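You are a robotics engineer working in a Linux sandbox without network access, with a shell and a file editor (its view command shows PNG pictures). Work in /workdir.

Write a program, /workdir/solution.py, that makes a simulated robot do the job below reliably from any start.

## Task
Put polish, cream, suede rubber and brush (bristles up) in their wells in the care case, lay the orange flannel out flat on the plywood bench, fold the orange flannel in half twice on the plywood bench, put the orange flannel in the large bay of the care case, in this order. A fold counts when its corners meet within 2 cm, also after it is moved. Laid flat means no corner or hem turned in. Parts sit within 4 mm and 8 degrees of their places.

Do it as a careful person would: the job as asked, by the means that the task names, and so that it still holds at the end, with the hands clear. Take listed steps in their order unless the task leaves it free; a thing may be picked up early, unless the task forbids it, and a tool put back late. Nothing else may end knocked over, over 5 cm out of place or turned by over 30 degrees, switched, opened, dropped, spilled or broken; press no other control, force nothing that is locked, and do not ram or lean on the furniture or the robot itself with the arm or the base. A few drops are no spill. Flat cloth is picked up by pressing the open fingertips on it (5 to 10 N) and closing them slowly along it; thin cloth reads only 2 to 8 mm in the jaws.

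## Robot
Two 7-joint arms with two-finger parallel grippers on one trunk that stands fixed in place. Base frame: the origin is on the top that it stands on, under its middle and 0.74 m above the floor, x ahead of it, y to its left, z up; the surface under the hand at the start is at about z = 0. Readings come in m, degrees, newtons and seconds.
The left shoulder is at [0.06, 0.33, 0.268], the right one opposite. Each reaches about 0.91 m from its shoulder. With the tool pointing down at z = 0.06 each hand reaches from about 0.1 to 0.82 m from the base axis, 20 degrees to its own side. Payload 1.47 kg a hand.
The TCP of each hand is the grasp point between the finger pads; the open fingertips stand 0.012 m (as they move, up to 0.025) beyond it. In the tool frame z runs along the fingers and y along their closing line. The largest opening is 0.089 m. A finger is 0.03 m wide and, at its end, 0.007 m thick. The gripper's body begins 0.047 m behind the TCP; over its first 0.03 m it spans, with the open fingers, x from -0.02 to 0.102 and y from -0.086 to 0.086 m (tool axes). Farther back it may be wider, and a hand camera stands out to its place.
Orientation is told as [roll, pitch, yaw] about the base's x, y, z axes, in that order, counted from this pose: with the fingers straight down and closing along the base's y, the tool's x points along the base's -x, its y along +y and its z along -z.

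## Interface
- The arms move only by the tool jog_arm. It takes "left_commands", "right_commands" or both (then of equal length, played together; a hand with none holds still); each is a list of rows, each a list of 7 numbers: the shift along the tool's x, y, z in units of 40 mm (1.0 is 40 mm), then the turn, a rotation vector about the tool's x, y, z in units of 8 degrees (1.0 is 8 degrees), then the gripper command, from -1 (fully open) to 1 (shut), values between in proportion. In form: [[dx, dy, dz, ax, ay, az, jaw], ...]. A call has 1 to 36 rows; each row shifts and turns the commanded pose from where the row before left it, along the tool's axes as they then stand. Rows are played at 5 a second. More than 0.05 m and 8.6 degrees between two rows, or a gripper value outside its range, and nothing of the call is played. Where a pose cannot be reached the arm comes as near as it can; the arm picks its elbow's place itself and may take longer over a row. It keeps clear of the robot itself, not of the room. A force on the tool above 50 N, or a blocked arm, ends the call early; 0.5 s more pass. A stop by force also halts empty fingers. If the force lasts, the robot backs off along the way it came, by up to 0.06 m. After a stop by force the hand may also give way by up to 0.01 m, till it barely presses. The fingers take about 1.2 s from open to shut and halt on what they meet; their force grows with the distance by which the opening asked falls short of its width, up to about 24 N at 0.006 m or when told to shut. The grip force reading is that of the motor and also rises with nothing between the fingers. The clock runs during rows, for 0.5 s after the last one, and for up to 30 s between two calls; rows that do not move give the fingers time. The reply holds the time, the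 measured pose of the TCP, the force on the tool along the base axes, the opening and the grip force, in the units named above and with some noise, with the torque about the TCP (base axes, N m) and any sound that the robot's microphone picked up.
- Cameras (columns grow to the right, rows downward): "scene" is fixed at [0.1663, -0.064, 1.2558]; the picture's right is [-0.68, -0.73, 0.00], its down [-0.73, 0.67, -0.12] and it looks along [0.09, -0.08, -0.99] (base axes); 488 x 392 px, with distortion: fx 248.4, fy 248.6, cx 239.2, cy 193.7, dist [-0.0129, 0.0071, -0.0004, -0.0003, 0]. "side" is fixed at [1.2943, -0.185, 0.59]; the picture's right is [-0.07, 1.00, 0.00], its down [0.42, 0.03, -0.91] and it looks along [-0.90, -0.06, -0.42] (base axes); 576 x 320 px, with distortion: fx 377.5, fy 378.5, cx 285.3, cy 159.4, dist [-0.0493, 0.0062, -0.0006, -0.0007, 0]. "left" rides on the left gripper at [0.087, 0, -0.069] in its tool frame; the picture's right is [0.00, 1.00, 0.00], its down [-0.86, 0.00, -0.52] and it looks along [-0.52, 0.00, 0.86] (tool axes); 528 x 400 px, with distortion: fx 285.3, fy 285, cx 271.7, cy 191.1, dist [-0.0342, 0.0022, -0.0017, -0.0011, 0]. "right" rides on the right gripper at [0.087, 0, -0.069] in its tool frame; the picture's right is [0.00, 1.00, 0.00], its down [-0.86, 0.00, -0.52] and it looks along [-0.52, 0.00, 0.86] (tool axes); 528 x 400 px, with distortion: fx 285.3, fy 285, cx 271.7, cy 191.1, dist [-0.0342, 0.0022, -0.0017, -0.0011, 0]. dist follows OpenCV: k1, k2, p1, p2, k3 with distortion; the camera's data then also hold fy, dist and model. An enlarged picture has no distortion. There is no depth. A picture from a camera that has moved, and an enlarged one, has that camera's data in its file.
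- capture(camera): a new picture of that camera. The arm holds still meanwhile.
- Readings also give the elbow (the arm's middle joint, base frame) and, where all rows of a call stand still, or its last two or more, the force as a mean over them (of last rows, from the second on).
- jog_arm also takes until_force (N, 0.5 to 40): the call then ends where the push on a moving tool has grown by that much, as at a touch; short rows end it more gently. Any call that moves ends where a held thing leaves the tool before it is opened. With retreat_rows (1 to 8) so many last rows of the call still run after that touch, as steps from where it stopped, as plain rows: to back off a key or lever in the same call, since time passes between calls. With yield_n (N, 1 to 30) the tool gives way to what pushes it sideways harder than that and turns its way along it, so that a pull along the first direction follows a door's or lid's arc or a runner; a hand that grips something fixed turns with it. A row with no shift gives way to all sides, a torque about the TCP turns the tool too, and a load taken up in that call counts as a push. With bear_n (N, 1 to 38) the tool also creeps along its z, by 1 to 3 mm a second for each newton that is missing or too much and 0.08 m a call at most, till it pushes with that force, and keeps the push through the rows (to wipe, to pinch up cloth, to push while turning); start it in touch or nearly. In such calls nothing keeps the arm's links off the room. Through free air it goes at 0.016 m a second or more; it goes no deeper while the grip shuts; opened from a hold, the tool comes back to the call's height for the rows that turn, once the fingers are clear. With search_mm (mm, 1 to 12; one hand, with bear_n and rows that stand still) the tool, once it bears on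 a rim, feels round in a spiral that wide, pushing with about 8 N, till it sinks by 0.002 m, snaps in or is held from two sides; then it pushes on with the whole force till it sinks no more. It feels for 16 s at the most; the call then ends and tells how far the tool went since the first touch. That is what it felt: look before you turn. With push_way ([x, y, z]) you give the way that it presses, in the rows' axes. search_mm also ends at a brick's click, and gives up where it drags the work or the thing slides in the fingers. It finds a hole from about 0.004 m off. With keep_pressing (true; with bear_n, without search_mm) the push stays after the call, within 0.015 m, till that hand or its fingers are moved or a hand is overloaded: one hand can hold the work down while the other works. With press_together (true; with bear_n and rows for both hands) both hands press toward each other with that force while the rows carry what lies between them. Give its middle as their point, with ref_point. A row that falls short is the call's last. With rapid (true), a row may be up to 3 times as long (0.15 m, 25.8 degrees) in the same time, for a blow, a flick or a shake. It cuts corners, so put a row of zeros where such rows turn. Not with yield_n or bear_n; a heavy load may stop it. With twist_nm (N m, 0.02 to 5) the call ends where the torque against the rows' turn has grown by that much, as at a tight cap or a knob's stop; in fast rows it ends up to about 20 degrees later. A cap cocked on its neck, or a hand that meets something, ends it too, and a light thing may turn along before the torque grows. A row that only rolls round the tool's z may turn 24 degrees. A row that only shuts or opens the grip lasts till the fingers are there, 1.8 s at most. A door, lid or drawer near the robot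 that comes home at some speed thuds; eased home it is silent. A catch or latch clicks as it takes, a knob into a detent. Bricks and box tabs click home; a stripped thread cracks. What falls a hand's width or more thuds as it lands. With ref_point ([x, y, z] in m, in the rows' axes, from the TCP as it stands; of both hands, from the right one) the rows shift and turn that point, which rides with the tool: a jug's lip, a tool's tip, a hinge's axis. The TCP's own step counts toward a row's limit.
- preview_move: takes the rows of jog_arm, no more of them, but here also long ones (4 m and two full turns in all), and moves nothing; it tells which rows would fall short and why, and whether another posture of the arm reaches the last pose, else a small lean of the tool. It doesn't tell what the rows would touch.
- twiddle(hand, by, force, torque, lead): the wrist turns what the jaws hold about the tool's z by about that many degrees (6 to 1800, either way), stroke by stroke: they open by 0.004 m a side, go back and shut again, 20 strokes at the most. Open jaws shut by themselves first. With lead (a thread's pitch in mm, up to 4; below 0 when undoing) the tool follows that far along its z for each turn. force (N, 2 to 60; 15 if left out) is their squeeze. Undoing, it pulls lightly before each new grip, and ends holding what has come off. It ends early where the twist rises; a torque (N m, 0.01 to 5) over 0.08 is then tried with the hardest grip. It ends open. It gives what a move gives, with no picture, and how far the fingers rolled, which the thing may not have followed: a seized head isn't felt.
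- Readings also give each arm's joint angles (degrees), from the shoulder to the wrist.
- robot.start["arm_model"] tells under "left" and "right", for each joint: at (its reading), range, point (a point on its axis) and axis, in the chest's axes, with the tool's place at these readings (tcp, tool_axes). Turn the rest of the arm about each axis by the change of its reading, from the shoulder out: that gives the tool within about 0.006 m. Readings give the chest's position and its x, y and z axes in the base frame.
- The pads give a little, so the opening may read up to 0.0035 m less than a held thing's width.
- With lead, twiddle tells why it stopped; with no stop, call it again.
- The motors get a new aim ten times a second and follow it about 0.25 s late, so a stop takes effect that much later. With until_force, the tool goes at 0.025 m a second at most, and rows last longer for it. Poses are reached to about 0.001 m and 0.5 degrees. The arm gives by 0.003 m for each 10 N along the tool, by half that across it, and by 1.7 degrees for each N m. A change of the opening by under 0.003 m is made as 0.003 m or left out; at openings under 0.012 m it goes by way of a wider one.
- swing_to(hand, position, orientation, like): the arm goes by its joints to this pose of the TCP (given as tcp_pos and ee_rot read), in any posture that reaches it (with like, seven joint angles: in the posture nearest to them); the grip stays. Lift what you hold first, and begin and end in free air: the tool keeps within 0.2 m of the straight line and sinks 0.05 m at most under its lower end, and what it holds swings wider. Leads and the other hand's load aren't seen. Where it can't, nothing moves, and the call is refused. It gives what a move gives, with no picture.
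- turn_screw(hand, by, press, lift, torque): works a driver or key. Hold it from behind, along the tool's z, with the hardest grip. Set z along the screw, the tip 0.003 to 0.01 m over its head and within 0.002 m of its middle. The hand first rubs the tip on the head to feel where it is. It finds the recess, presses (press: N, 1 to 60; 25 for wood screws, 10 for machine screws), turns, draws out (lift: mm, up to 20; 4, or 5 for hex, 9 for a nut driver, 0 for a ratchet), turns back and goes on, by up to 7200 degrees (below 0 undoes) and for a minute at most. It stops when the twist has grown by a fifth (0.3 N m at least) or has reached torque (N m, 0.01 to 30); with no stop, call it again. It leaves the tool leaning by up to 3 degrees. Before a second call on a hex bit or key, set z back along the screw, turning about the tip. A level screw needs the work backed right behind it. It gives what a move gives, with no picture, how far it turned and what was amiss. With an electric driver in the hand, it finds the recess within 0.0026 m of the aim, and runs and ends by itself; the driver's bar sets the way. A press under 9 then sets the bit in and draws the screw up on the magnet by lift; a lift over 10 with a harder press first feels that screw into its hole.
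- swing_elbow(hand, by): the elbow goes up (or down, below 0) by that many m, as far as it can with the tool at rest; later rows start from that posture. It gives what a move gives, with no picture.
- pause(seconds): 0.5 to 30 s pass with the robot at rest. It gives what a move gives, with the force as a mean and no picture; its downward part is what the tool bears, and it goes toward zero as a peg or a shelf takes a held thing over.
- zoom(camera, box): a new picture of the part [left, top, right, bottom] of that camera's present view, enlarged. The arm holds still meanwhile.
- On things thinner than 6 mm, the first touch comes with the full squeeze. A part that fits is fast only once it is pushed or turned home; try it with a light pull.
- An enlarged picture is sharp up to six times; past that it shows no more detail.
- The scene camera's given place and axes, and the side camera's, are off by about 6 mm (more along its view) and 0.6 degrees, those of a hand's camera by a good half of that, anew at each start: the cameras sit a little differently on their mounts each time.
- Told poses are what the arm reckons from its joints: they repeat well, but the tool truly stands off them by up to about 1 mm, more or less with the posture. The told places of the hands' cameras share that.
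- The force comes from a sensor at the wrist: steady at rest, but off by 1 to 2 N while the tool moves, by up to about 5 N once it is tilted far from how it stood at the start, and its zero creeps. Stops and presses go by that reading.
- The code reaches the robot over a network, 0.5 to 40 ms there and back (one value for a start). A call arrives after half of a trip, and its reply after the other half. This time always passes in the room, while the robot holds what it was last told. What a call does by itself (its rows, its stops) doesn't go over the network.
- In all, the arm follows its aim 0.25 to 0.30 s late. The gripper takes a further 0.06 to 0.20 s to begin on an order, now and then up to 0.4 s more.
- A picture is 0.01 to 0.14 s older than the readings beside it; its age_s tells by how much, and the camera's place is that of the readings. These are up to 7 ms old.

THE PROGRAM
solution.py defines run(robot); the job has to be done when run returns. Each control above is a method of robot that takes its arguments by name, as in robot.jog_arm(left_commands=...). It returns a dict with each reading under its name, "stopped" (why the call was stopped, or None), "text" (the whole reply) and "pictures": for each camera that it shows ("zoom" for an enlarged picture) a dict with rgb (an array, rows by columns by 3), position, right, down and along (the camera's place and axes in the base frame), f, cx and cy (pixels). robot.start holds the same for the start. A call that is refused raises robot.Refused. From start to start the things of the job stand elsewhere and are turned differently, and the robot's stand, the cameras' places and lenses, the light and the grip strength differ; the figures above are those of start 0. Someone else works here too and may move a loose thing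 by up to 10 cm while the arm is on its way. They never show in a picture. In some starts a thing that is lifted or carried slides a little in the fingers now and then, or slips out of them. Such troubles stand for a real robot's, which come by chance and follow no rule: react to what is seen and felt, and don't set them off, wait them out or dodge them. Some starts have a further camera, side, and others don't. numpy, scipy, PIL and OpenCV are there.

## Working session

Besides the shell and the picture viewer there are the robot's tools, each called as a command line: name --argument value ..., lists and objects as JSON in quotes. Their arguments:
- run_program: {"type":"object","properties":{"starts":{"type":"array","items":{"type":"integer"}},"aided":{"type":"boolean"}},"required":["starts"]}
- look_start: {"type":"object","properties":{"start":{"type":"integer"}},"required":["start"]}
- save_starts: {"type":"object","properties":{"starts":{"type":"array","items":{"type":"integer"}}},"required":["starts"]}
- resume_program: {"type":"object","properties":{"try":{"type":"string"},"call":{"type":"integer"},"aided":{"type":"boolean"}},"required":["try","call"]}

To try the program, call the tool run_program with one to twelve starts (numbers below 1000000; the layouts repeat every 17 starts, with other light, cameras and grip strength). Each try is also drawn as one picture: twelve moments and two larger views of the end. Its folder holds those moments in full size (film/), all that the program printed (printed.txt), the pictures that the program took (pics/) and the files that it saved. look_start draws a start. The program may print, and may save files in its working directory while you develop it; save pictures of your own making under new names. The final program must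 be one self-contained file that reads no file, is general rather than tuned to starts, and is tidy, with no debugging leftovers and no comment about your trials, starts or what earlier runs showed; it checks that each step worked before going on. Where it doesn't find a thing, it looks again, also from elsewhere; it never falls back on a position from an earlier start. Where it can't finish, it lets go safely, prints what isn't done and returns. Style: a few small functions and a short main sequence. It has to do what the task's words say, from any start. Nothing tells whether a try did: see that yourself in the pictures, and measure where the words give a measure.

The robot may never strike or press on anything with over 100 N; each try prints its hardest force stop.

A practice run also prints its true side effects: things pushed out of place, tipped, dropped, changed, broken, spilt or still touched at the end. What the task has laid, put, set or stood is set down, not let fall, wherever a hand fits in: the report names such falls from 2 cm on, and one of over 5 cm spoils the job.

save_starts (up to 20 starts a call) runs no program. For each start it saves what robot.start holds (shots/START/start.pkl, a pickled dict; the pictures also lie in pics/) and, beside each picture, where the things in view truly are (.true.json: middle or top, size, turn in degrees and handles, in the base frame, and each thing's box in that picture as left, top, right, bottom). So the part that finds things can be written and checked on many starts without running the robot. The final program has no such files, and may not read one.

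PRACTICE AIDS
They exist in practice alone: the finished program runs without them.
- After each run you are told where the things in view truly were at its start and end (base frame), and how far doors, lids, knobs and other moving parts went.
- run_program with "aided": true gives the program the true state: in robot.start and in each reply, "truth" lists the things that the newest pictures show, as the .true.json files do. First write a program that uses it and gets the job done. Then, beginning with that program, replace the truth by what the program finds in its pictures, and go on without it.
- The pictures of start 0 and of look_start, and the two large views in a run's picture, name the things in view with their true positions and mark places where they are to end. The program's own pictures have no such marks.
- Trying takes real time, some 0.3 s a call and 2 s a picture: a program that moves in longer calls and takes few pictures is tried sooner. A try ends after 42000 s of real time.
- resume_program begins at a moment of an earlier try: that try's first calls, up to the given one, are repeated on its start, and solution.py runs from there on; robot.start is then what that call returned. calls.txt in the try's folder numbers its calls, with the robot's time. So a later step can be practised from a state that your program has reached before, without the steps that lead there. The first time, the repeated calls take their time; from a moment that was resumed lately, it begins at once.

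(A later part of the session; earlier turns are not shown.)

```bash
cd /workdir; wc -l src/*.py dev/*.py dev/*.sh; cat src/p1.py
```

```text
   301 src/p1.py
   112 src/p2.py
   282 src/p3.py
   215 src/p4.py
   142 src/p5.py
   472 src/p6.py
    79 dev/c0.py
     5 dev/c1.py
   126 dev/c2.py
    21 dev/c3.py
    77 dev/c4.py
    39 dev/c5.py
    31 dev/c6.py
    53 dev/c7.py
    54 dev/cl.py
    92 dev/d2.py
    62 dev/dbg.py
    16 dev/ds.py
    16 dev/e1.py
    30 dev/e2.py
    16 dev/e3.py
    29 dev/e4.py
    16 dev/e5.py
    12 dev/e6.py
    23 dev/e7.py
     4 dev/ed.py
    15 dev/f2.py
    28 dev/ft.py
     7 dev/fv.py
     6 dev/g.py
    20 dev/heaps.py
     9 dev/kin.py
     6 dev/ld.py
    30 dev/lib0.py
   105 dev/lib1.py
    36 dev/model.py
    15 dev/mont.py
     7 dev/off.py
     8 dev/only.py
    18 dev/q1.py
     2 dev/r1.py
    22 dev/rs.py
    16 dev/see.py
    42 dev/t1.py
    29 dev/t2.py
    22 dev/t3.py
    19 dev/t4.py
    22 dev/tp.py
     9 dev/view.py
    14 dev/x1.py
    23 dev/x2.py
     4 dev/x3.py
    21 dev/x4.py
    12 dev/x5.py
    16 dev/x6.py
    55 dev/x7.py
    35 dev/y1.py
    35 dev/y2.py
    20 dev/y3.py
     3 dev/cl.sh
     3 dev/cq.sh
     8 dev/cs.sh
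     2 dev/mk.sh
     3 dev/sl.sh
  3072 total
"""Packs the boot-care case: the four parts into their wells, then the flannel is laid flat,
folded twice and put in the large bay.

A pose is [x, y, z, yaw, lean about x, lean about y, jaw opening] in metres and degrees.
Its yaw is not wrapped, so it also tells how far the wrist is wound.
"""
import itertools
from collections import namedtuple

import cv2
import numpy as np
from scipy import ndimage
from scipy.optimize import least_squares
from scipy.spatial.transform import Rotation

SIDE = {"left": 1, "right": -1}
OPEN = 0.0887
UP = np.array([0.0, 0.0, 1.0])
FINGERS_DOWN = np.diag([-1.0, 1.0, -1.0])


class Unfinished(Exception):
    """A step could not be done."""


class Mishap(Exception):
    """A move or a grip went wrong; the step can be tried again."""


# ---------------------------------------------------------------- geometry

def norm(v):
    return np.linalg.norm(v, axis=-1)


def unit(v):
    return np.asarray(v, float) / np.maximum(norm(v), 1e-12)[..., None]


def heading(degrees):
    a = np.radians(degrees)
    return np.stack([np.cos(a), np.sin(a), 0 * a], -1)


def bearing(v):
    return np.degrees(np.arctan2(v[1], v[0]))


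def wrap(angle, period=360):
    return (angle + period / 2) % period - period / 2


def turn(vector):
    """Rotation matrix of a rotation vector in degrees."""
    return cv2.Rodrigues(np.radians(np.array(vector, float)))[0]


def pose(xyz, yaw, jaw=OPEN, lean=0, toward=0):
    """The fingers point `lean` degrees off the vertical, toward that bearing."""
    return np.array([*xyz, yaw, *(lean * heading(toward - 90))[:2], jaw], float)


def axes(p):
    return turn([p[4], p[5], 0]) @ turn(p[3] * UP) @ FINGERS_DOWN


def pose_of(xyz, tool, jaw):
    hinge = np.cross(-UP, tool[:, 2])
    lean = unit(hinge) * np.degrees(np.arctan2(norm(hinge), -tool[2, 2]))
    return np.array([*xyz, bearing(turn(-lean) @ -tool[:, 0]), *lean[:2], jaw])


def shifted(p, by):
    return np.r_[p[:3] + by, p[3:]]


def drawn_back(p, by):
    return shifted(p, -by * axes(p)[:, 2])


def with_jaw(p, jaw):
    return np.r_[p[:6], jaw]


def tip_length(jaw):
    """How far the fingertips stand beyond the TCP."""
    return np.interp(jaw, [0, .018, .036, .053, .071, OPEN], [.0248, .0256, .0249, .0226, .0189, .0124])


def fingertips(p):
    return p[:3] + axes(p)[:, 2] * tip_length(p[6])


# ---------------------------------------------------------------- room for the arms

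UPPER_ARM, FOREARM = 0.2977, 0.3512
JOINT_LIMITS = np.array([[-120, -38, -175, 10, -150, 12, -168], [120, 110, 175, 176, 150, 170, 168]])  # off the wall
HAND_BALLS = np.array([
    [0, 0, .005, .022], [0, .035, -.04, .035], [0, -.035, -.04, .035], [0, .015, -.09, .045],
    [0, -.015, -.09, .045], [.091, 0, -.083, .024], [.055, 0, -.11, .015], [-.04, 0, -.103, .028],
    [0, 0, -.15, .045], [0, 0, -.2, .045], [0, 0, -.255, .058]])
POST_BALLS = np.array([[x, y, z, radius]
                       for x, y, radius, top in ((.06, .33, .06, .3), (.06, -.33, .06, .3), (0, 0, .055, .7))
                       for z in np.arange(.02, top, .04)])


def posture(hand, p):
    """The joint angles for a pose with the elbow straight up, and the places of wrist, elbow and shoulder."""
    side, tool = SIDE[hand], axes(p)
    shoulder, along = np.array([0.06, 0.33 * side, 0.268]), tool[:, 2]
    heel = p[:3] - 0.247 * along
    forearm = unit((heel - shoulder) * [1, 1, 0]) - 0.5 * UP
    for _ in range(5):
        out = unit(forearm - forearm @ along * along)
        wrist = heel - 0.076 * out
        span, u = norm(wrist - shoulder), unit(wrist - shoulder)
        v = unit(UP - u[2] * u)
        foot = np.clip((UPPER_ARM**2 + span**2 - FOREARM**2) / (2 * span), -UPPER_ARM, UPPER_ARM)
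        upper = foot * u + np.sqrt(UPPER_ARM**2 - foot**2) * v
        line = unit(wrist - shoulder - upper)
        forearm = unit(line + 0.226 * (line @ v * u - line @ u * v))
    outward, across = heading(bearing(u)), heading(bearing(u) + 90)
    guess = p[3] - bearing(heel - shoulder) - 180 * side
    joints = [-side * bearing(u), bearing([upper[2], upper @ outward]) - 10.2, 0,
              22.95 + np.degrees(np.arccos(np.clip(unit(upper) @ line, -1, 1))),
              side * bearing([along @ np.cross(across, forearm), -along @ across]),
              np.degrees(np.arccos(forearm @ along)), side * (guess + wrap(bearing(out @ tool) - guess))]
    return np.array(joints), wrist, shoulder + upper, shoulder


def arm_balls(hand, p):
    """Balls (x, y, z, radius) that cover hand and arm, and the margin to the arm's own limits."""
    joints, wrist, elbow, shoulder = posture(hand, p)
    arm = np.r_[np.linspace(wrist, elbow, 5), np.linspace(elbow, shoulder, 4)[1:]]
    balls = np.r_[np.c_[p[:3] + HAND_BALLS[:, :3] @ axes(p).T, HAND_BALLS[:, 3]], np.c_[arm, [0.06] * 7 + [0.125]]]
    slack = min((joints - JOINT_LIMITS[0]).min(), (JOINT_LIMITS[1] - joints).min())
    return balls, min(0.002 * slack, 0.642 - norm(wrist - shoulder))


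def gap(a, b):
    return (norm(a[:, None, :3] - b[None, :, :3]) - a[:, None, 3] - b[None, :, 3]).min()


def room(poses):
    """Smallest margin (m) of these hands' poses to joint limits, posts, bench and each other."""
    margins, bodies = [], []
    for hand, p in poses.items():
        balls, margin = arm_balls(hand, p)
        bodies.append(balls)
        margins += [margin, gap(balls[:-6], POST_BALLS), (balls[3:, 2] - balls[3:, 3]).min()]
    return min(margins + [gap(a, b) for a, b in itertools.combinations(bodies, 2)])


def way_room(way, parts=3):
    """The same along the straight lines between each hand's poses."""
    paths = {hand: np.concatenate([np.linspace(a, b, parts + 1)[1:] for a, b in zip(poses, poses[1:])])
             for hand, poses in way.items()}
    return min(room(dict(zip(paths, poses))) for poses in zip(*paths.values()))


def wrist_yaws(hand, yaw, period=180):
    """The yaws a whole number of periods from this one that the wrist may have."""
    first = (SIDE[hand] * yaw + 60) % period - 60
    return SIDE[hand] * np.arange(first, 400, period)


# ---------------------------------------------------------------- the arms

PARK = {"left": pose([0.42, 0.48, 0.22], 180), "right": pose([0.27, -0.69, 0.2], -220)}
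AHEAD = {hand: pose([0.5, 0.33 * side, 0.28], 180 * side) for hand, side in SIDE.items()}
TRAVEL_HEIGHT = 0.135


def lifted(p):
    return shifted(p, UP * max(0, TRAVEL_HEIGHT - p[2]))


def row(a, b):
    """The jog_arm row from pose a to pose b."""
    tool = axes(a)
    spin = Rotation.from_matrix(tool.T @ axes(b)).as_rotvec(degrees=True)
    return np.r_[tool.T @ (b[:3] - a[:3]) / 0.04, spin / 8, np.clip(1 - 2 * b[6] / OPEN, -1, 1)].tolist()


def commands(hands, path):
    """The rows of each hand along a path of (step, hand, pose)."""
    return {hand + "_commands": [row(a, b) for a, b in zip(path[:, i], path[1:, i])] for i, hand in enumerate(hands)}


class Arms:
    """Moves the hands through absolute poses and takes their cameras' pictures."""

    def __init__(self, robot):
        self.robot, self.last, self.at, self.holding = robot, robot.start, {}, set()
        self.mount = {hand: np.zeros(6) for hand in SIDE}
        self.cast = {hand: np.zeros(3) for hand in SIDE}
        for hand in SIDE:
            self.at[hand] = self.measured(hand, min(OPEN, self.width(hand)))

    def measured(self, hand, jaw):
        tool = Rotation.from_euler("xyz", self.last[hand + "_ee_rot"], degrees=True).as_matrix()
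        p = pose_of(self.last[hand + "_tcp_pos"], tool @ FINGERS_DOWN, jaw)
        p[3] += 360 * SIDE[hand] * round((self.last[hand + "_joint angles"][6] - posture(hand, p)[0][6]) / 360)
        return p

    def width(self, hand):
        return self.last[hand + "_grip_width"]

    def force(self, hand):
        return np.array(self.last[hand + "_ft_force"])

    def path(self, way, step, degrees):
        """Both hands' poses in even steps from where they are through the poses of the way."""
        path = [np.array([self.at[hand] for hand in way])]
        for goal in np.stack([np.atleast_2d(poses) for poses in way.values()], 1):
            change = goal - path[-1]
            count = np.ceil(max(norm(change[:, :3]).max() / step, norm(change[:, 3:6]).max() / degrees, 1))
            path += list(np.linspace(path[-1], goal, int(count) + 1)[1:])
        return path

    def can_go(self, way):
        """Whether the robot itself finds every pose of the way in reach."""
        try:
            return "every row is in reach" in self.robot.preview_move(**commands(way, np.array(self.path(way, 1, 50))))
        except self.robot.Refused:
            return False

    def move(self, way, step=0.04, rest=0, **options):
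        """Goes straight through the poses given for each hand. False if the robot stopped early or fell short."""
        path = self.path(way, step, 7.5)
        path = np.array(path + [path[-1]] * rest)
        for first in range(0, len(path) - 1, 36):
            piece = path[first:first + 37]
            self.last = self.robot.jog_arm(**commands(way, piece), **options)
            stopped = self.last["stopped"]
            if stopped:
                break
        aims = dict(zip(way, piece[-1]))
        if not (stopped or options) and self.shortfall(aims) > 0.003:
            self.last = self.robot.pause(seconds=1.0)
        for hand, aim in aims.items():
            self.at[hand] = self.measured(hand, aim[6])
        return not stopped and (bool(options) or self.shortfall(aims) < 0.025)

    def shortfall(self, aims):
        return max(norm(aim[:3] - self.last[hand + "_tcp_pos"]) for hand, aim in aims.items())

    def feel(self, hand, force, radius_mm):
        """Bears down on a rim and feels round for the hole."""
        p = self.at[hand]
        self.last = self.robot.jog_arm(**{hand + "_commands": [row(p, p)] * 3}, bear_n=force, search_mm=radius_mm,
                                       push_way=(-axes(p)[2]).tolist())
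        self.at[hand] = self.measured(hand, p[6])

    def is_at(self, hand, p):
        return norm((self.at[hand] - p)[:3]) < 0.008 and norm((self.at[hand] - p)[3:6]) < 5

    def swing(self, hand, p):
        """Takes a hand through free air to a pose, with the elbow up. False if it does not get there."""
        if not self.is_at(hand, p):
            angles = Rotation.from_matrix(axes(p) @ FINGERS_DOWN).as_euler("xyz", degrees=True)
            try:
                self.last = self.robot.swing_to(hand=hand, position=p[:3].tolist(), orientation=angles.tolist(),
                                                like=posture(hand, p)[0].tolist())
            except self.robot.Refused:
                return False
            self.at[hand] = self.measured(hand, self.at[hand][6])
        return self.is_at(hand, p)

    def park(self, hand):
        return self.swing(hand, PARK[hand]) or self.swing(hand, AHEAD[hand]) and self.swing(hand, PARK[hand])

    def travel(self, goals):
        """Takes hands up, across and down to these poses; an idle hand parks. False if they can't get there."""
        free = [hand for hand in SIDE if hand not in self.holding]
        low = {hand: lifted(self.at[hand]) for hand in free if self.at[hand][2] < TRAVEL_HEIGHT - 0.01}
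        if low and not self.move(low):
            return False
        for parked in [[hand for hand in free if hand not in goals]] + [free] * (len(goals) == 2):
            if all(map(self.park, parked)) and all(self.swing(hand, lifted(p)) for hand, p in goals.items()):
                rest = {hand: p for hand, p in goals.items() if p[2] < TRAVEL_HEIGHT or p[6] != self.at[hand][6]}
                return not rest or self.can_go(rest) and self.move(rest)
        return False

    def picture(self, hand, at=None, half=0.1):
        """A picture from a hand's camera, enlarged to `half` metres round the point `at` if given."""
        if at is None:
            picture = self.robot.capture(camera=hand)["pictures"][hand]
        else:
            tool, whole = axes(self.at[hand]), self.robot.start["pictures"].get(hand)
            whole = whole or self.picture(hand)
            seen = (at - eye(self.at[hand])) @ tool @ EYE_AXES
            middle = whole["f"] * seen[:2] / seen[2] + [whole["cx"], whole["cy"]]
            size = np.array(whole["rgb"].shape[1::-1])
            reach = size / 2 * min(1, whole["f"] * half / seen[2] / (size[1] / 2))
            middle = np.clip(middle, reach, size - reach)
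            box = np.r_[middle - reach, middle + reach].round().astype(int).tolist()
            picture = self.robot.zoom(camera=hand, box=box)["pictures"]["zoom"]
        return dict(remounted(picture, self.mount[hand]), cast=self.cast[hand])
```

```bash
cd /workdir; cat src/p5.py
```

```text
# ---------------------------------------------------------------- seeing the flannel and the bench

FLANNEL = 0.295  # its side
PITCH = 0.001  # of its maps
SHAPES = [([289, 288], [312, 308], 17), ([289, 138], [313, 156], 14), ([143, 141], [164, 160], 14)]  # box and dent, mm
FRONT = 0.16  # from the flat flannel's middle to the bench's front edge
OUT = 45  # the way out over the bench's cut corner
Site = namedtuple("Site", "case edge place")  # the case, the cut corner's middle, the flat flannel's middle
Tip = namedtuple("Tip", "at into doubt", defaults=[0])  # the doubt is small for the cloth's own corners
Flannel = namedtuple("Flannel", "middle yaw size dent share ridge outline tips")  # dent: from its box to its outline


def on_case(points, case):
    """Which of these points lie on the case or close beside it."""
    return (np.abs((points - in_case(case, [0, -0.1], 0)) @ turn(case[2] * UP))[..., :2] < [0.12, 0.188]).all(-1)


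def orange_in(picture, middle, half, case):
    """A map round `middle`: the flannel's mask (None if it is not there), and each pixel's place and steepness."""
    plan, places = from_above(picture, middle, half, PITCH)
    rg, gb, _ = colours(plan, 0.8)
    patches = blobs(smoothed((rg > 0.31) & (~on_case(places, case) | (gb > 0.45)), 3, 5), 900)
    mask = max(patches, key=lambda patch: (gb[patch] > 0.5).sum(), default=None)
    if mask is None or (gb[mask] > 0.5).sum() < 500:
        return None, places, None
    return ndimage.binary_fill_holes(mask), places, np.clip(np.percentile(gb[mask], 85) - gb, 0, 1)


def outline_of(mask, places):
    """Points a millimetre apart round a mask, anticlockwise."""
    points = ndimage.gaussian_filter1d(places[border(mask)], 1.0, axis=0, mode="wrap")
    points = points[::int(np.sign(np.cross(points, np.roll(points, -1, 0))[:, 2].sum())) or 1]
    points = np.r_[points, points[:1]]
    along = np.r_[0, np.cumsum(norm(np.diff(points, axis=0)))]
    return np.stack([np.interp(np.arange(0, along[-1], 0.001), along, axis) for axis in points.T], 1)


def straight(points):
    """The direction of a row of points, and how far they stray from it."""
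    offsets = points - points.mean(0)
    way = np.linalg.svd(offsets, full_matrices=False)[2][0]
    return way * np.sign(way @ offsets[-1]), norm(np.cross(offsets, way)).max()


def tips_of(outline, places, steepness):
    """The outline's corners. The cloth's own are square, with straight hems, and lie level; they come first."""
    before, after = unit(outline - np.roll(outline, 14, 0)), unit(np.roll(outline, -14, 0) - outline)
    bend = np.degrees(np.arctan2(np.cross(before, after)[:, 2], (before * after).sum(1)))
    tips = []
    for i in np.flatnonzero((bend == ndimage.maximum_filter1d(bend, 29, mode="wrap")) & (bend > 45)):
        ways, strays = zip(*(straight(outline[(i + way * np.arange(4, 30)) % len(outline)]) for way in (1, -1)))
        distance = norm(places - outline[i])
        slopes = [steepness[distance <= max(reach, distance.min())].mean() / 0.1 for reach in (0.02, 0.05)]
        angle = abs(wrap(bearing(ways[0]) - bearing(ways[1])))
        doubt = norm([(angle - 90) / 15, max(strays) / 0.0015, *slopes]) ** 2
        tips.append(Tip(outline[i] * [1, 1, 0], bearing(sum(ways)), doubt))
    return sorted(tips, key=lambda tip: tip.doubt)


def ridge_of(steepness, inner):
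    """How far the steepest square centimetre or two stand out from the cloth round them."""
    near, wide = (ndimage.gaussian_filter(steepness * inner, reach)[inner]
                  / ndimage.gaussian_filter(inner * 1.0, reach)[inner] for reach in (2.5, 16))
    return np.sort(near - wide)[-150:][0]


def flannel_in(picture, middle, half, case):
    """The flannel as this picture shows it round `middle`, or None."""
    mask, places, steepness = orange_in(picture, middle, half, case)
    if mask is None:
        return None
    outline, inner = outline_of(mask, places), ndimage.binary_erosion(mask, iterations=3)
    box = (x, y), size, yaw = cv2.minAreaRect(outline[:, :2].astype("f4") * 1000)
    corners = cv2.boxPoints(box) / 1000
    rim = np.linspace(corners, np.roll(corners, 1, 0), 20).reshape(-1, 1, 2)
    return Flannel(np.array([x / 1000, y / 1000, 0]), yaw + 90 * (size[0] < size[1]), np.sort(size)[::-1] / 1000,
                   norm(rim - outline[:, :2]).min(1).max(), mask.sum() * (PITCH / FLANNEL) ** 2,
                   ridge_of(steepness, inner), outline, tips_of(outline, places[inner], steepness[inner]))


def find_flannel(arms, case, guess):
    """Looks down on the flannel, first where it should be and then all over the bench."""
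    for spot in [guess, *SEARCH_SPOTS[::-1], guess]:
        for _ in range(4):
            picture = next(views(arms, spot, 0.48, 0.24, slants=(0,)), None) or next(views(arms, spot, 0.4), None)
            flannel = picture and flannel_in(picture, spot + (0.002 + CASE_FLOOR * on_case(spot, case)) * UP, 0.3, case)
            if not flannel:
                break
            if norm(flannel.middle - spot) < 0.04:
                return flannel
            spot = flannel.middle
    raise Unfinished("the flannel was not found")


def has_shape(flannel, folds, jutting=False):
    """Whether the flannel lies as it should after so many folds, with nothing turned in. A jutting end may droop."""
    least, most, dent = SHAPES[folds]
    size, corners = flannel.size * 1000, sum(tip.doubt < 8 for tip in flannel.tips)
    fits = (size > np.subtract(least, 14 * jutting)).all() and (size < np.add(most, 4 * jutting)).all()
    smooth = flannel.dent * 1000 < dent + 8 * jutting and flannel.ridge < 0.18 + 0.07 * jutting
    return fits and smooth and (folds > 0 or corners >= 4)


def corner_of(flannel, way):
    """The flannel's outermost point on this bearing."""
    return flannel.outline[np.argmax(flannel.outline @ heading(way))] * [1, 1, 0]


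def end_of(flannel, way):
    """The middle of the flannel's side that faces about this way, and the way that it does face."""
    left, right = corner_of(flannel, way + 45), corner_of(flannel, way - 45)
    return Tip((left + right) / 2, way + wrap(bearing(left - right) - 90 - way))


def cut_corner_in(picture, middle):
    """The middle of the bench's cut far left corner and the x of its front edge; None if they are not in view."""
    plan, places = from_above(picture, middle, 0.22, PITCH)
    rg, gb, _ = colours(plan)
    wood = blobs(smoothed(rg + gb > 0.25, 5, 21), 20000)
    if not wood:
        return None
    rim = outline_of(wood[0], places)
    front, cut, left = ((rim @ heading(way)) for way in (0, OUT, 90))
    x, out, y = (np.median(far[far > far.max() - 0.006]) for far in (front, cut, left))
    length = np.sqrt(2) * (x + y) - 2 * out
    on_cut = np.count_nonzero(np.abs(cut - out) < 0.003) * 0.001
    if length < 0.1 or on_cut < 0.7 * length or max(x - middle[0], y - middle[1]) > 0.2:
        return None
    return np.array([x, y, 0]) - (length / 2 - 0.002) * heading(OUT), x


def find_site(arms, case):
    """Measures the bench's cut corner, where the flannel can be gripped by its faces, and the free place beside it."""
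    for aside in ([0, 0.4], [0, 0.48], [-0.06, 0.34], [0.05, 0.44], [0, 0.56], [0, 0.3]):
        spot = np.r_[case[:2] + aside, 0]
        for picture in itertools.islice(views(arms, spot, 0.4, hands=["left"], slants=(0,)), 2):
            if found := cut_corner_in(picture, spot):
                edge, front = found
                return Site(case, edge, np.array([front - FRONT, max(edge[1] - 0.212, case[1] + 0.24), 0]))
    raise Unfinished("the bench's corner was not found")
```

```bash
cd /workdir; sed -n 1,330p src/p6.py
```

```text
# ---------------------------------------------------------------- holding the flannel

EMPTY = 0.0007  # the most that the jaws read with nothing in them
PLEAT = 0.0016  # the least that they read with a sound pleat
ONE_LAYER = 0.002  # the most that pressed fingertips stand above the bench on it
PINCH, GATHER = 0.034, 0.056  # the openings for a neat pleat in one layer, and for cloth of any thickness
FLAP, MARGIN = 0.03, 0.017  # how far a pinch lies from the hem and from the side
HEM_SPAN = FLANNEL - 2 * MARGIN - 0.005


def touching(point, yaw, jaw=0, lean=0, toward=0):
    """The pose with the lowest edge of the fingertips at a point."""
    p = pose(point, yaw, jaw, lean, toward)
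    tool = axes(p)
    return shifted(p, tool[:, 0] * np.clip(0.06 * tool[2, 0], -0.011, 0.011) - tool[:, 2] * tip_length(jaw))


def with_finger_still(p, jaw, way):
    """The jaws open to this width by moving only the finger that lies toward `way`."""
    line = axes(p)[:, 1]
    return with_jaw(shifted(p, line * np.sign(line @ way) * (jaw - p[6]) / 2), jaw)


def raised(p, by):
    return shifted(p, by * UP)


def held_at(hand, point, yaw):
    """The shut fingertips at a point, leaning as far as the arm needs to reach it."""
    out, high = (point - [0.06, 0.33 * SIDE[hand], 0]) * [1, 1, 0], min(1, point[2] / 0.25)
    beyond = norm(out) - np.clip(norm(out), 0.25 + 0.14 * high, 0.66 - 0.16 * high)
    return touching(point, yaw, 0, np.clip(190 * beyond, -40, 40), bearing(out))


def pinches(hand, point, line, jaw):
    """Yields (cost, pose) of the ways to stand both fingertips on a point, to shut along this bearing."""
    for yaw, lean in itertools.product(wrist_yaws(hand, line + 90), (0, 12, -12, 24, -24)):
        p = touching(point, yaw, jaw, lean, yaw)
        if room({hand: p}) > 0:
            yield 0.0006 * abs(lean), p


def go(arms, way, **options):
    """A move that has to go through with the flannel still in the jaws that held it."""
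    if not arms.move(way, **options) or any(arms.width(hand) < EMPTY for hand in arms.holding):
        raise Mishap


def begin(arms, options):
    """Takes the hands to the start of the roomiest of their (cost, way) options. Returns those ways, or None."""
    plans = [dict(zip(options, choice)) for choice in itertools.product(*options.values())]
    plans = [(sum(cost for cost, _ in plan.values()), {hand: way for hand, (_, way) in plan.items()}) for plan in plans]
    plans = [(min(0.02, way_room(ways, 2)) - cost, ways) for cost, ways in plans]
    for merit, ways in sorted(plans, key=lambda plan: -plan[0])[:5]:
        starts = {hand: way[0] for hand, way in ways.items() if hand not in arms.holding}
        roomy = merit > -0.015 and way_room(ways, 6) > -0.008
        if roomy and arms.travel(starts) and arms.can_go({hand: way[1:] for hand, way in ways.items()}):
            return ways
    return None


def press(arms, poses, force):
    """Brings the fingertips down till they stand on the cloth."""
    arms.move({hand: raised(p, 0.016) for hand, p in poses.items()}, step=0.012, until_force=6)
    for _ in range(4):
        before = dict(arms.at)
        arms.move({hand: arms.at[hand] for hand in poses}, rest=3, bear_n=force)
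        if all(before[hand][2] - arms.at[hand][2] < 0.004 for hand in poses):
            break


def standing(p):
    """How high the lowest edge of the fingertips is."""
    return fingertips(p)[2] - 0.012 * abs(axes(p)[2, 0])


def squeeze(arms, hands, jaws, force):
    """Takes the jaws through these openings while the fingertips bear on the cloth."""
    arms.move({hand: [with_jaw(arms.at[hand], jaw) for jaw in jaws] for hand in hands}, bear_n=force)


def pinch(arms, poses):
    """Presses the open fingertips on the cloth, shuts them slowly along it and lifts the pleat.

    False, with the cloth left lying, if a neat pinch feels more than one layer or if they catch none.
    """
    press(arms, poses, 6)
    opening = max(p[6] for p in poses.values())
    if opening > PINCH or all(standing(arms.at[hand]) < ONE_LAYER for hand in poses):
        for start in (opening, opening + 0.01):
            squeeze(arms, poses, [start, *np.arange(start, 0.006, -0.006), 0, 0, 0], 8)
            if all(arms.width(hand) > PLEAT for hand in poses):
                arms.holding |= set(poses)
                go(arms, {hand: raised(arms.at[hand], 0.035) for hand in poses}, step=0.01, rest=2)
                return True
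            squeeze(arms, poses, np.linspace(0, opening + 0.01, 8), 5)
    arms.move({hand: raised(arms.at[hand], 0.05) for hand in poses}, step=0.015)
    return False


def pin(arms, way):
    """Stands the shut fingers on the cloth, leaning toward this bearing so that only the rear one presses."""
    arms.move({hand: touching(fingertips(arms.at[hand]), arms.at[hand][3], 0, 12, way) for hand in arms.holding})
    arms.move({hand: arms.at[hand] for hand in arms.holding}, rest=3, bear_n=4)


def unpin(arms, way):
    """Opens the front fingers, which lets the cloth spring out, and lifts off."""
    hands = sorted(arms.holding)
    arms.holding.clear()
    jaws = [0, 0.01, 0.02, 0.03, 0.04]
    arms.move({hand: [with_finger_still(arms.at[hand], jaw, heading(way)) for jaw in jaws] for hand in hands},
              rest=5, bear_n=4)
    arms.move({hand: raised(arms.at[hand], 0.05) for hand in hands}, step=0.015)


def let_go(arms):
    """Lowers whatever the hands hold till they touch down, and opens them there."""
    hands = sorted(arms.holding)
    arms.holding.clear()
    if hands:
        arms.move({hand: raised(arms.at[hand], 0.03 - arms.at[hand][2]) for hand in hands}, step=0.005, until_force=5)
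        arms.move({hand: [with_jaw(arms.at[hand], jaw) for jaw in (0.01, 0.02, 0.03, 0.04)] for hand in hands}, rest=2)
        arms.move({hand: raised(arms.at[hand], 0.05) for hand in hands}, step=0.015)


def drag(arms, moves, lines, jaw, spin=0):
    """Presses fingertips lightly on the flannel and slides it, each hand from one point to another."""
    ways = begin(arms, {hand: [
        (cost + 0.00002 * abs(abs(p[3]) - 180), [raised(p, 0.08), p, p + np.r_[end - start, spin, 0, 0, 0]])
        for line in lines for cost, p in pinches(hand, start, line, jaw) if not (cost and spin)]
        for hand, (start, end) in moves.items()})
    if ways is None:
        raise Mishap
    press(arms, {hand: way[1] for hand, way in ways.items()}, 4)
    arms.move({hand: np.r_[way[2][:2], arms.at[hand][2], way[2][3:]] for hand, way in ways.items()},
              step=0.01, rest=2, bear_n=4)
    go(arms, {hand: raised(arms.at[hand], 0.04) for hand in ways}, step=0.015)


def hem_way(middle, span, yaws, steps):
    """The ways of hands that carry a hem of this span through (ahead, height) steps from a point."""
    return {hand: [held_at(hand, middle + [x, SIDE[hand] * span / 2, z], yaw) for x, z in steps]
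            for hand, yaw in yaws.items()}


def stretch(arms, span, most):
    """Draws the hands apart till the cloth between them is taut, or up to this span. Returns their distance."""
    slack = arms.force("right")[1] - arms.force("left")[1]
    while span < most:
        go(arms, {hand: shifted(arms.at[hand], [0, 0.003 * SIDE[hand], 0]) for hand in SIDE}, rest=2)
        if arms.force("right")[1] - arms.force("left")[1] > slack + 2.5:
            break
        span += 0.006
    return span


def hang_up(arms, spots, middle, steps, most=HEM_SPAN, jaw=PINCH):
    """Pinches two spots, turns them to face ahead and holds the flannel taut between them at the first step.

    Returns the span and the hands' yaws, or None if a step is out of reach or a pinch fails.
    """
    options, span = {}, min(most + 0.01, norm(spots["left"].at - spots["right"].at) - 0.001)
    for hand, spot in spots.items():
        grips = [(0, arms.at[hand])] if hand in arms.holding else pinches(hand, spot.at, spot.into, jaw)
        options[hand] = [(cost, [raised(p, 0.08 * (hand not in arms.holding)), p, raised(p, 0.05),
                                 *hem_way(middle, span, {hand: p[3] - spot.into}, steps)[hand]])
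                         for cost, p in grips]
    ways = begin(arms, options)
    if not ways or not pinch(arms, {hand: ways[hand][1] for hand in ways if hand not in arms.holding}):
        return None
    yaws = {hand: way[-1][3] for hand, way in ways.items()}
    go(arms, hem_way(middle, span, yaws, steps[:1]), step=0.025, rest=3)
    return stretch(arms, span, most), yaws


# ---------------------------------------------------------------- laying the flannel flat

TRAIL = [(-0.33, 0.39), (-0.39, 0.375), (-0.26, 0.325), (-0.15, 0.25), (-0.05, 0.125), (0, 0.05)]
SPREAD = [(-0.06, 0.325), (-0.125, 0.285), (-0.13, 0.268), (-0.04, 0.232), (0.02, 0.195), (0.08, 0.14), (0.12, 0.075)]
OVER_EDGE = SPREAD + [(FRONT + 0.005, 0.025), (FRONT + 0.022, 0.004)]
INWARD = [(-x - 0.01, z) for x, z in SPREAD + [(0.13, 0.025), (0.125, 0.008)]]
WHOLE_HEM = 0.28  # the least distance of two corners that have a straight hem between them
FAIRLY_OPEN = 0.62  # of the flannel's area


def share_a_hem(a, b):
    """Whether two tips lie as the two ends of one hem would."""
    apart = a.at - b.at
    turns = np.array([wrap(a.into - bearing(-apart)), wrap(b.into - bearing(apart))])
    return 0.21 < norm(apart) < 0.305 and turns.prod() < 0 and (np.abs(np.abs(turns) - 45) < 30).all()


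def corner_pairs(flannel):
    """The left and right corners of the hems that show and lie more or less across, the clearest first."""
    corners = sorted((tip for tip in flannel.tips if tip.doubt < 10), key=lambda tip: -tip.at[1])
    pairs = [(a, b) for a, b in itertools.combinations(corners, 2) if share_a_hem(a, b) and a.at[1] - b.at[1] > 0.1]
    return sorted(pairs, key=lambda pair: pair[0].doubt + pair[1].doubt)


def beside(tip, side, along=MARGIN):
    """The place for a pinch by a corner, along its right (-1) or left (1) hem; it faces away from that hem."""
    inward = tip.into - 45 * side
    return Tip(tip.at + along * heading(inward + 90 * side) + FLAP * heading(inward), inward)


def hem_spot(tip, other):
    """The place for a pinch by the hem that runs from a corner to another point, and that hem's direction."""
    side = np.sign(wrap(bearing(other - tip.at) - tip.into))
    return beside(tip, side).at, tip.into + 45 * side


def hem_spots(left, right):
    """The places for two pinches by the hem that joins these corners, each with the way that is to face ahead."""
    spots = {"left": hem_spot(left, right.at), "right": hem_spot(right, left.at)}
    return {hand: Tip(at, wrap(hem + 90 * SIDE[hand])) for hand, (at, hem) in spots.items()}


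def spread(arms, spots, middle, steps, jaw=PINCH):
    """Lifts the flannel by two spots and draws it down over the bench; the hands that pinched it for this let go.

    The lower hem is dragged from its first touch on, so that it can't turn under. False if the spots can't be taken.
    """
    hands = [hand for hand in SIDE if hand not in arms.holding]
    hung = hang_up(arms, spots, middle, steps, HEM_SPAN if steps is OVER_EDGE else 0.33, jaw)
    if not hung:
        return False
    go(arms, hem_way(middle, *hung, np.multiply(steps[1:-2], [1, min(1, 0.262 / hung[0])])), step=0.018)
    go(arms, hem_way(middle, *hung, steps[-2:]), step=0.01)
    arms.holding -= set(hands)
    onward, ways = unit([steps[-1][0], 0, 0]), {}
    for hand in hands:
        way = [with_finger_still(arms.at[hand], jaw, onward) for jaw in (0.01, 0.02, 0.03, 0.04, 0.04)]
        ways[hand] = way + [shifted(way[-1], 0.012 * onward + z * UP) for z in (0.02, 0.07)]
    arms.move(ways, step=0.015)
    return True


def spread_by_corners(arms, site, flannel):
    """Spreads the flannel by two corners of one hem, if such show.

    If it lay fairly open, that hem is let go just beyond the bench's edge, so that the pleats drop out of it,
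    and the flannel is then slid back on to the bench.
    """
    for left, right in corner_pairs(flannel):
        final = flannel.share > FAIRLY_OPEN and norm(left.at - right.at) > WHOLE_HEM
        if spread(arms, hem_spots(left, right), site.place, OVER_EDGE if final else INWARD):
            if final:
                flannel = find_flannel(arms, site.case, site.place + [0.05, 0, 0])
                hem = [np.percentile(flannel.outline[:, 0], 8), flannel.middle[1], 0]
                ends = np.array([hem, site.place - [FLANNEL / 2, 0, 0]])
                drag(arms, {hand: ends + [0.085, 0.095 * side, 0] for hand, side in SIDE.items()}, [0, 90], 0.01)
            return True
    return False


def trail_way(end, yaw):
    return [held_at("left", end + [0, y, z], yaw) for y, z in TRAIL]


def first_grip(arms, flannel, end):
    """The left hand takes a corner that lies alone, or else the heap.

    Returns the yaw at which the rest of the cloth is to its right, and whether it has a corner.
    """
    tips = sorted(flannel.tips[:5], key=lambda tip: tip.doubt + 20 * tip.at[1])
    heap = flannel.middle - (flannel.size[0] - flannel.size[1] / 2) / 3 * heading(flannel.yaw % 180)
    choices = [([beside(tip, side) for side in (1, -1)], tip.into, PINCH) for tip in tips if tip.doubt < 25]
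    choices += [([Tip(at, flannel.yaw), Tip(at, flannel.yaw + 90)], flannel.yaw % 180, GATHER) for at in (heap, flannel.middle)]
    for spots, into, jaw in choices:
        ways = begin(arms, {"left": [
            (cost + 0.00002 * abs(yaw - 180), [raised(p, 0.08), p, raised(p, 0.05), *trail_way(end, yaw)])
            for spot in spots for cost, p in pinches("left", spot.at, spot.into, jaw)
            for yaw in wrist_yaws("left", p[3] + 270 - into, 360)]})
        if ways and pinch(arms, {"left": ways["left"][1]}):
            return ways["left"][-1][3], jaw == PINCH and arms.width("left") < 2.5 * PLEAT
    raise Mishap


def trail(arms, end, yaw):
    """Lets the flannel hang from the left hand and draws it out on the bench toward `end`. False if out of reach."""
    for way in (trail_way(end, yaw) for yaw in wrist_yaws("left", yaw, 360)):
        if way_room({"left": way}, 2) > -0.008 and arms.travel({}):
            go(arms, {"left": [raised(arms.at["left"], 0.03), way[0]]}, step=0.025, rest=3)
            go(arms, {"left": way[1:]}, step=0.02)
            return True
    return False


def second_grips(flannel, held):
    """Spots for the right hand, each with the opening of its jaws.

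    A neighbour of the held corner is best. A spot beside the far end halves the cloth unevenly, which bares one.
    """
    grips = [(*hem_spot(tip, held), PINCH) for tip in flannel.tips
             if tip.doubt < 10 and norm(tip.at - held) < 0.28 and abs(wrap(tip.into - bearing(held - tip.at))) < 100]
    outline = np.roll(flannel.outline * [1, 1, 0], -np.argmax(norm(flannel.outline - held)), 0)
    spots = [rim.mean(0) + FLAP * heading(bearing(straight(rim)[0]) + 90) for rim in (outline[55:95], outline[-95:-55])]
    spots.sort(key=lambda at: -norm(np.cross(at - held, unit(outline[0] - held))))
    spots.append(outline[0] + FLAP * unit(flannel.middle - outline[0]))
    grips += [(at, bearing(held - at), GATHER) for at in spots]
    return [(Tip(at, wrap(line - 90)), jaw) for at, line, jaw in grips if norm(at - held) > 0.135]


def open_out(arms, site, yaw, rounds):
    """The left hand keeps its hold and the right takes one spot after another, till the flannel lies open."""
    spot, middle = site.place + [-0.01, 0.05, 0.002], site.place + [0, 0.02, 0]
    for spreads in range(rounds):
        picture = next(views(arms, spot, 0.4, 0.23, slants=(0, -15, 15, -28, 28)), None)
        flannel = picture and flannel_in(picture, spot, 0.25, site.case)
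        if not flannel or flannel.share > FAIRLY_OPEN:
            return
        if spreads and any(norm(left.at - right.at) > WHOLE_HEM for left, right in corner_pairs(flannel)):
            return
        held = Tip(fingertips(arms.at["left"]), arms.at["left"][3] - yaw)
        if not any(spread(arms, {"left": held, "right": grip}, middle, INWARD, jaw)
                   for grip, jaw in second_grips(flannel, held.at)):
            return


def flatten(arms, site, flannel):
    """One try at laying the flannel flat: by two corners in view, or by one and what then shows of another."""
    if not spread_by_corners(arms, site, flannel):
        end = np.array([0.37, site.place[1] + 0.235, 0])
        yaw, by_corner = first_grip(arms, flannel, end)
        if trail(arms, end, yaw):
            open_out(arms, site, yaw, 3 if by_corner else 2)
        let_go(arms)
```

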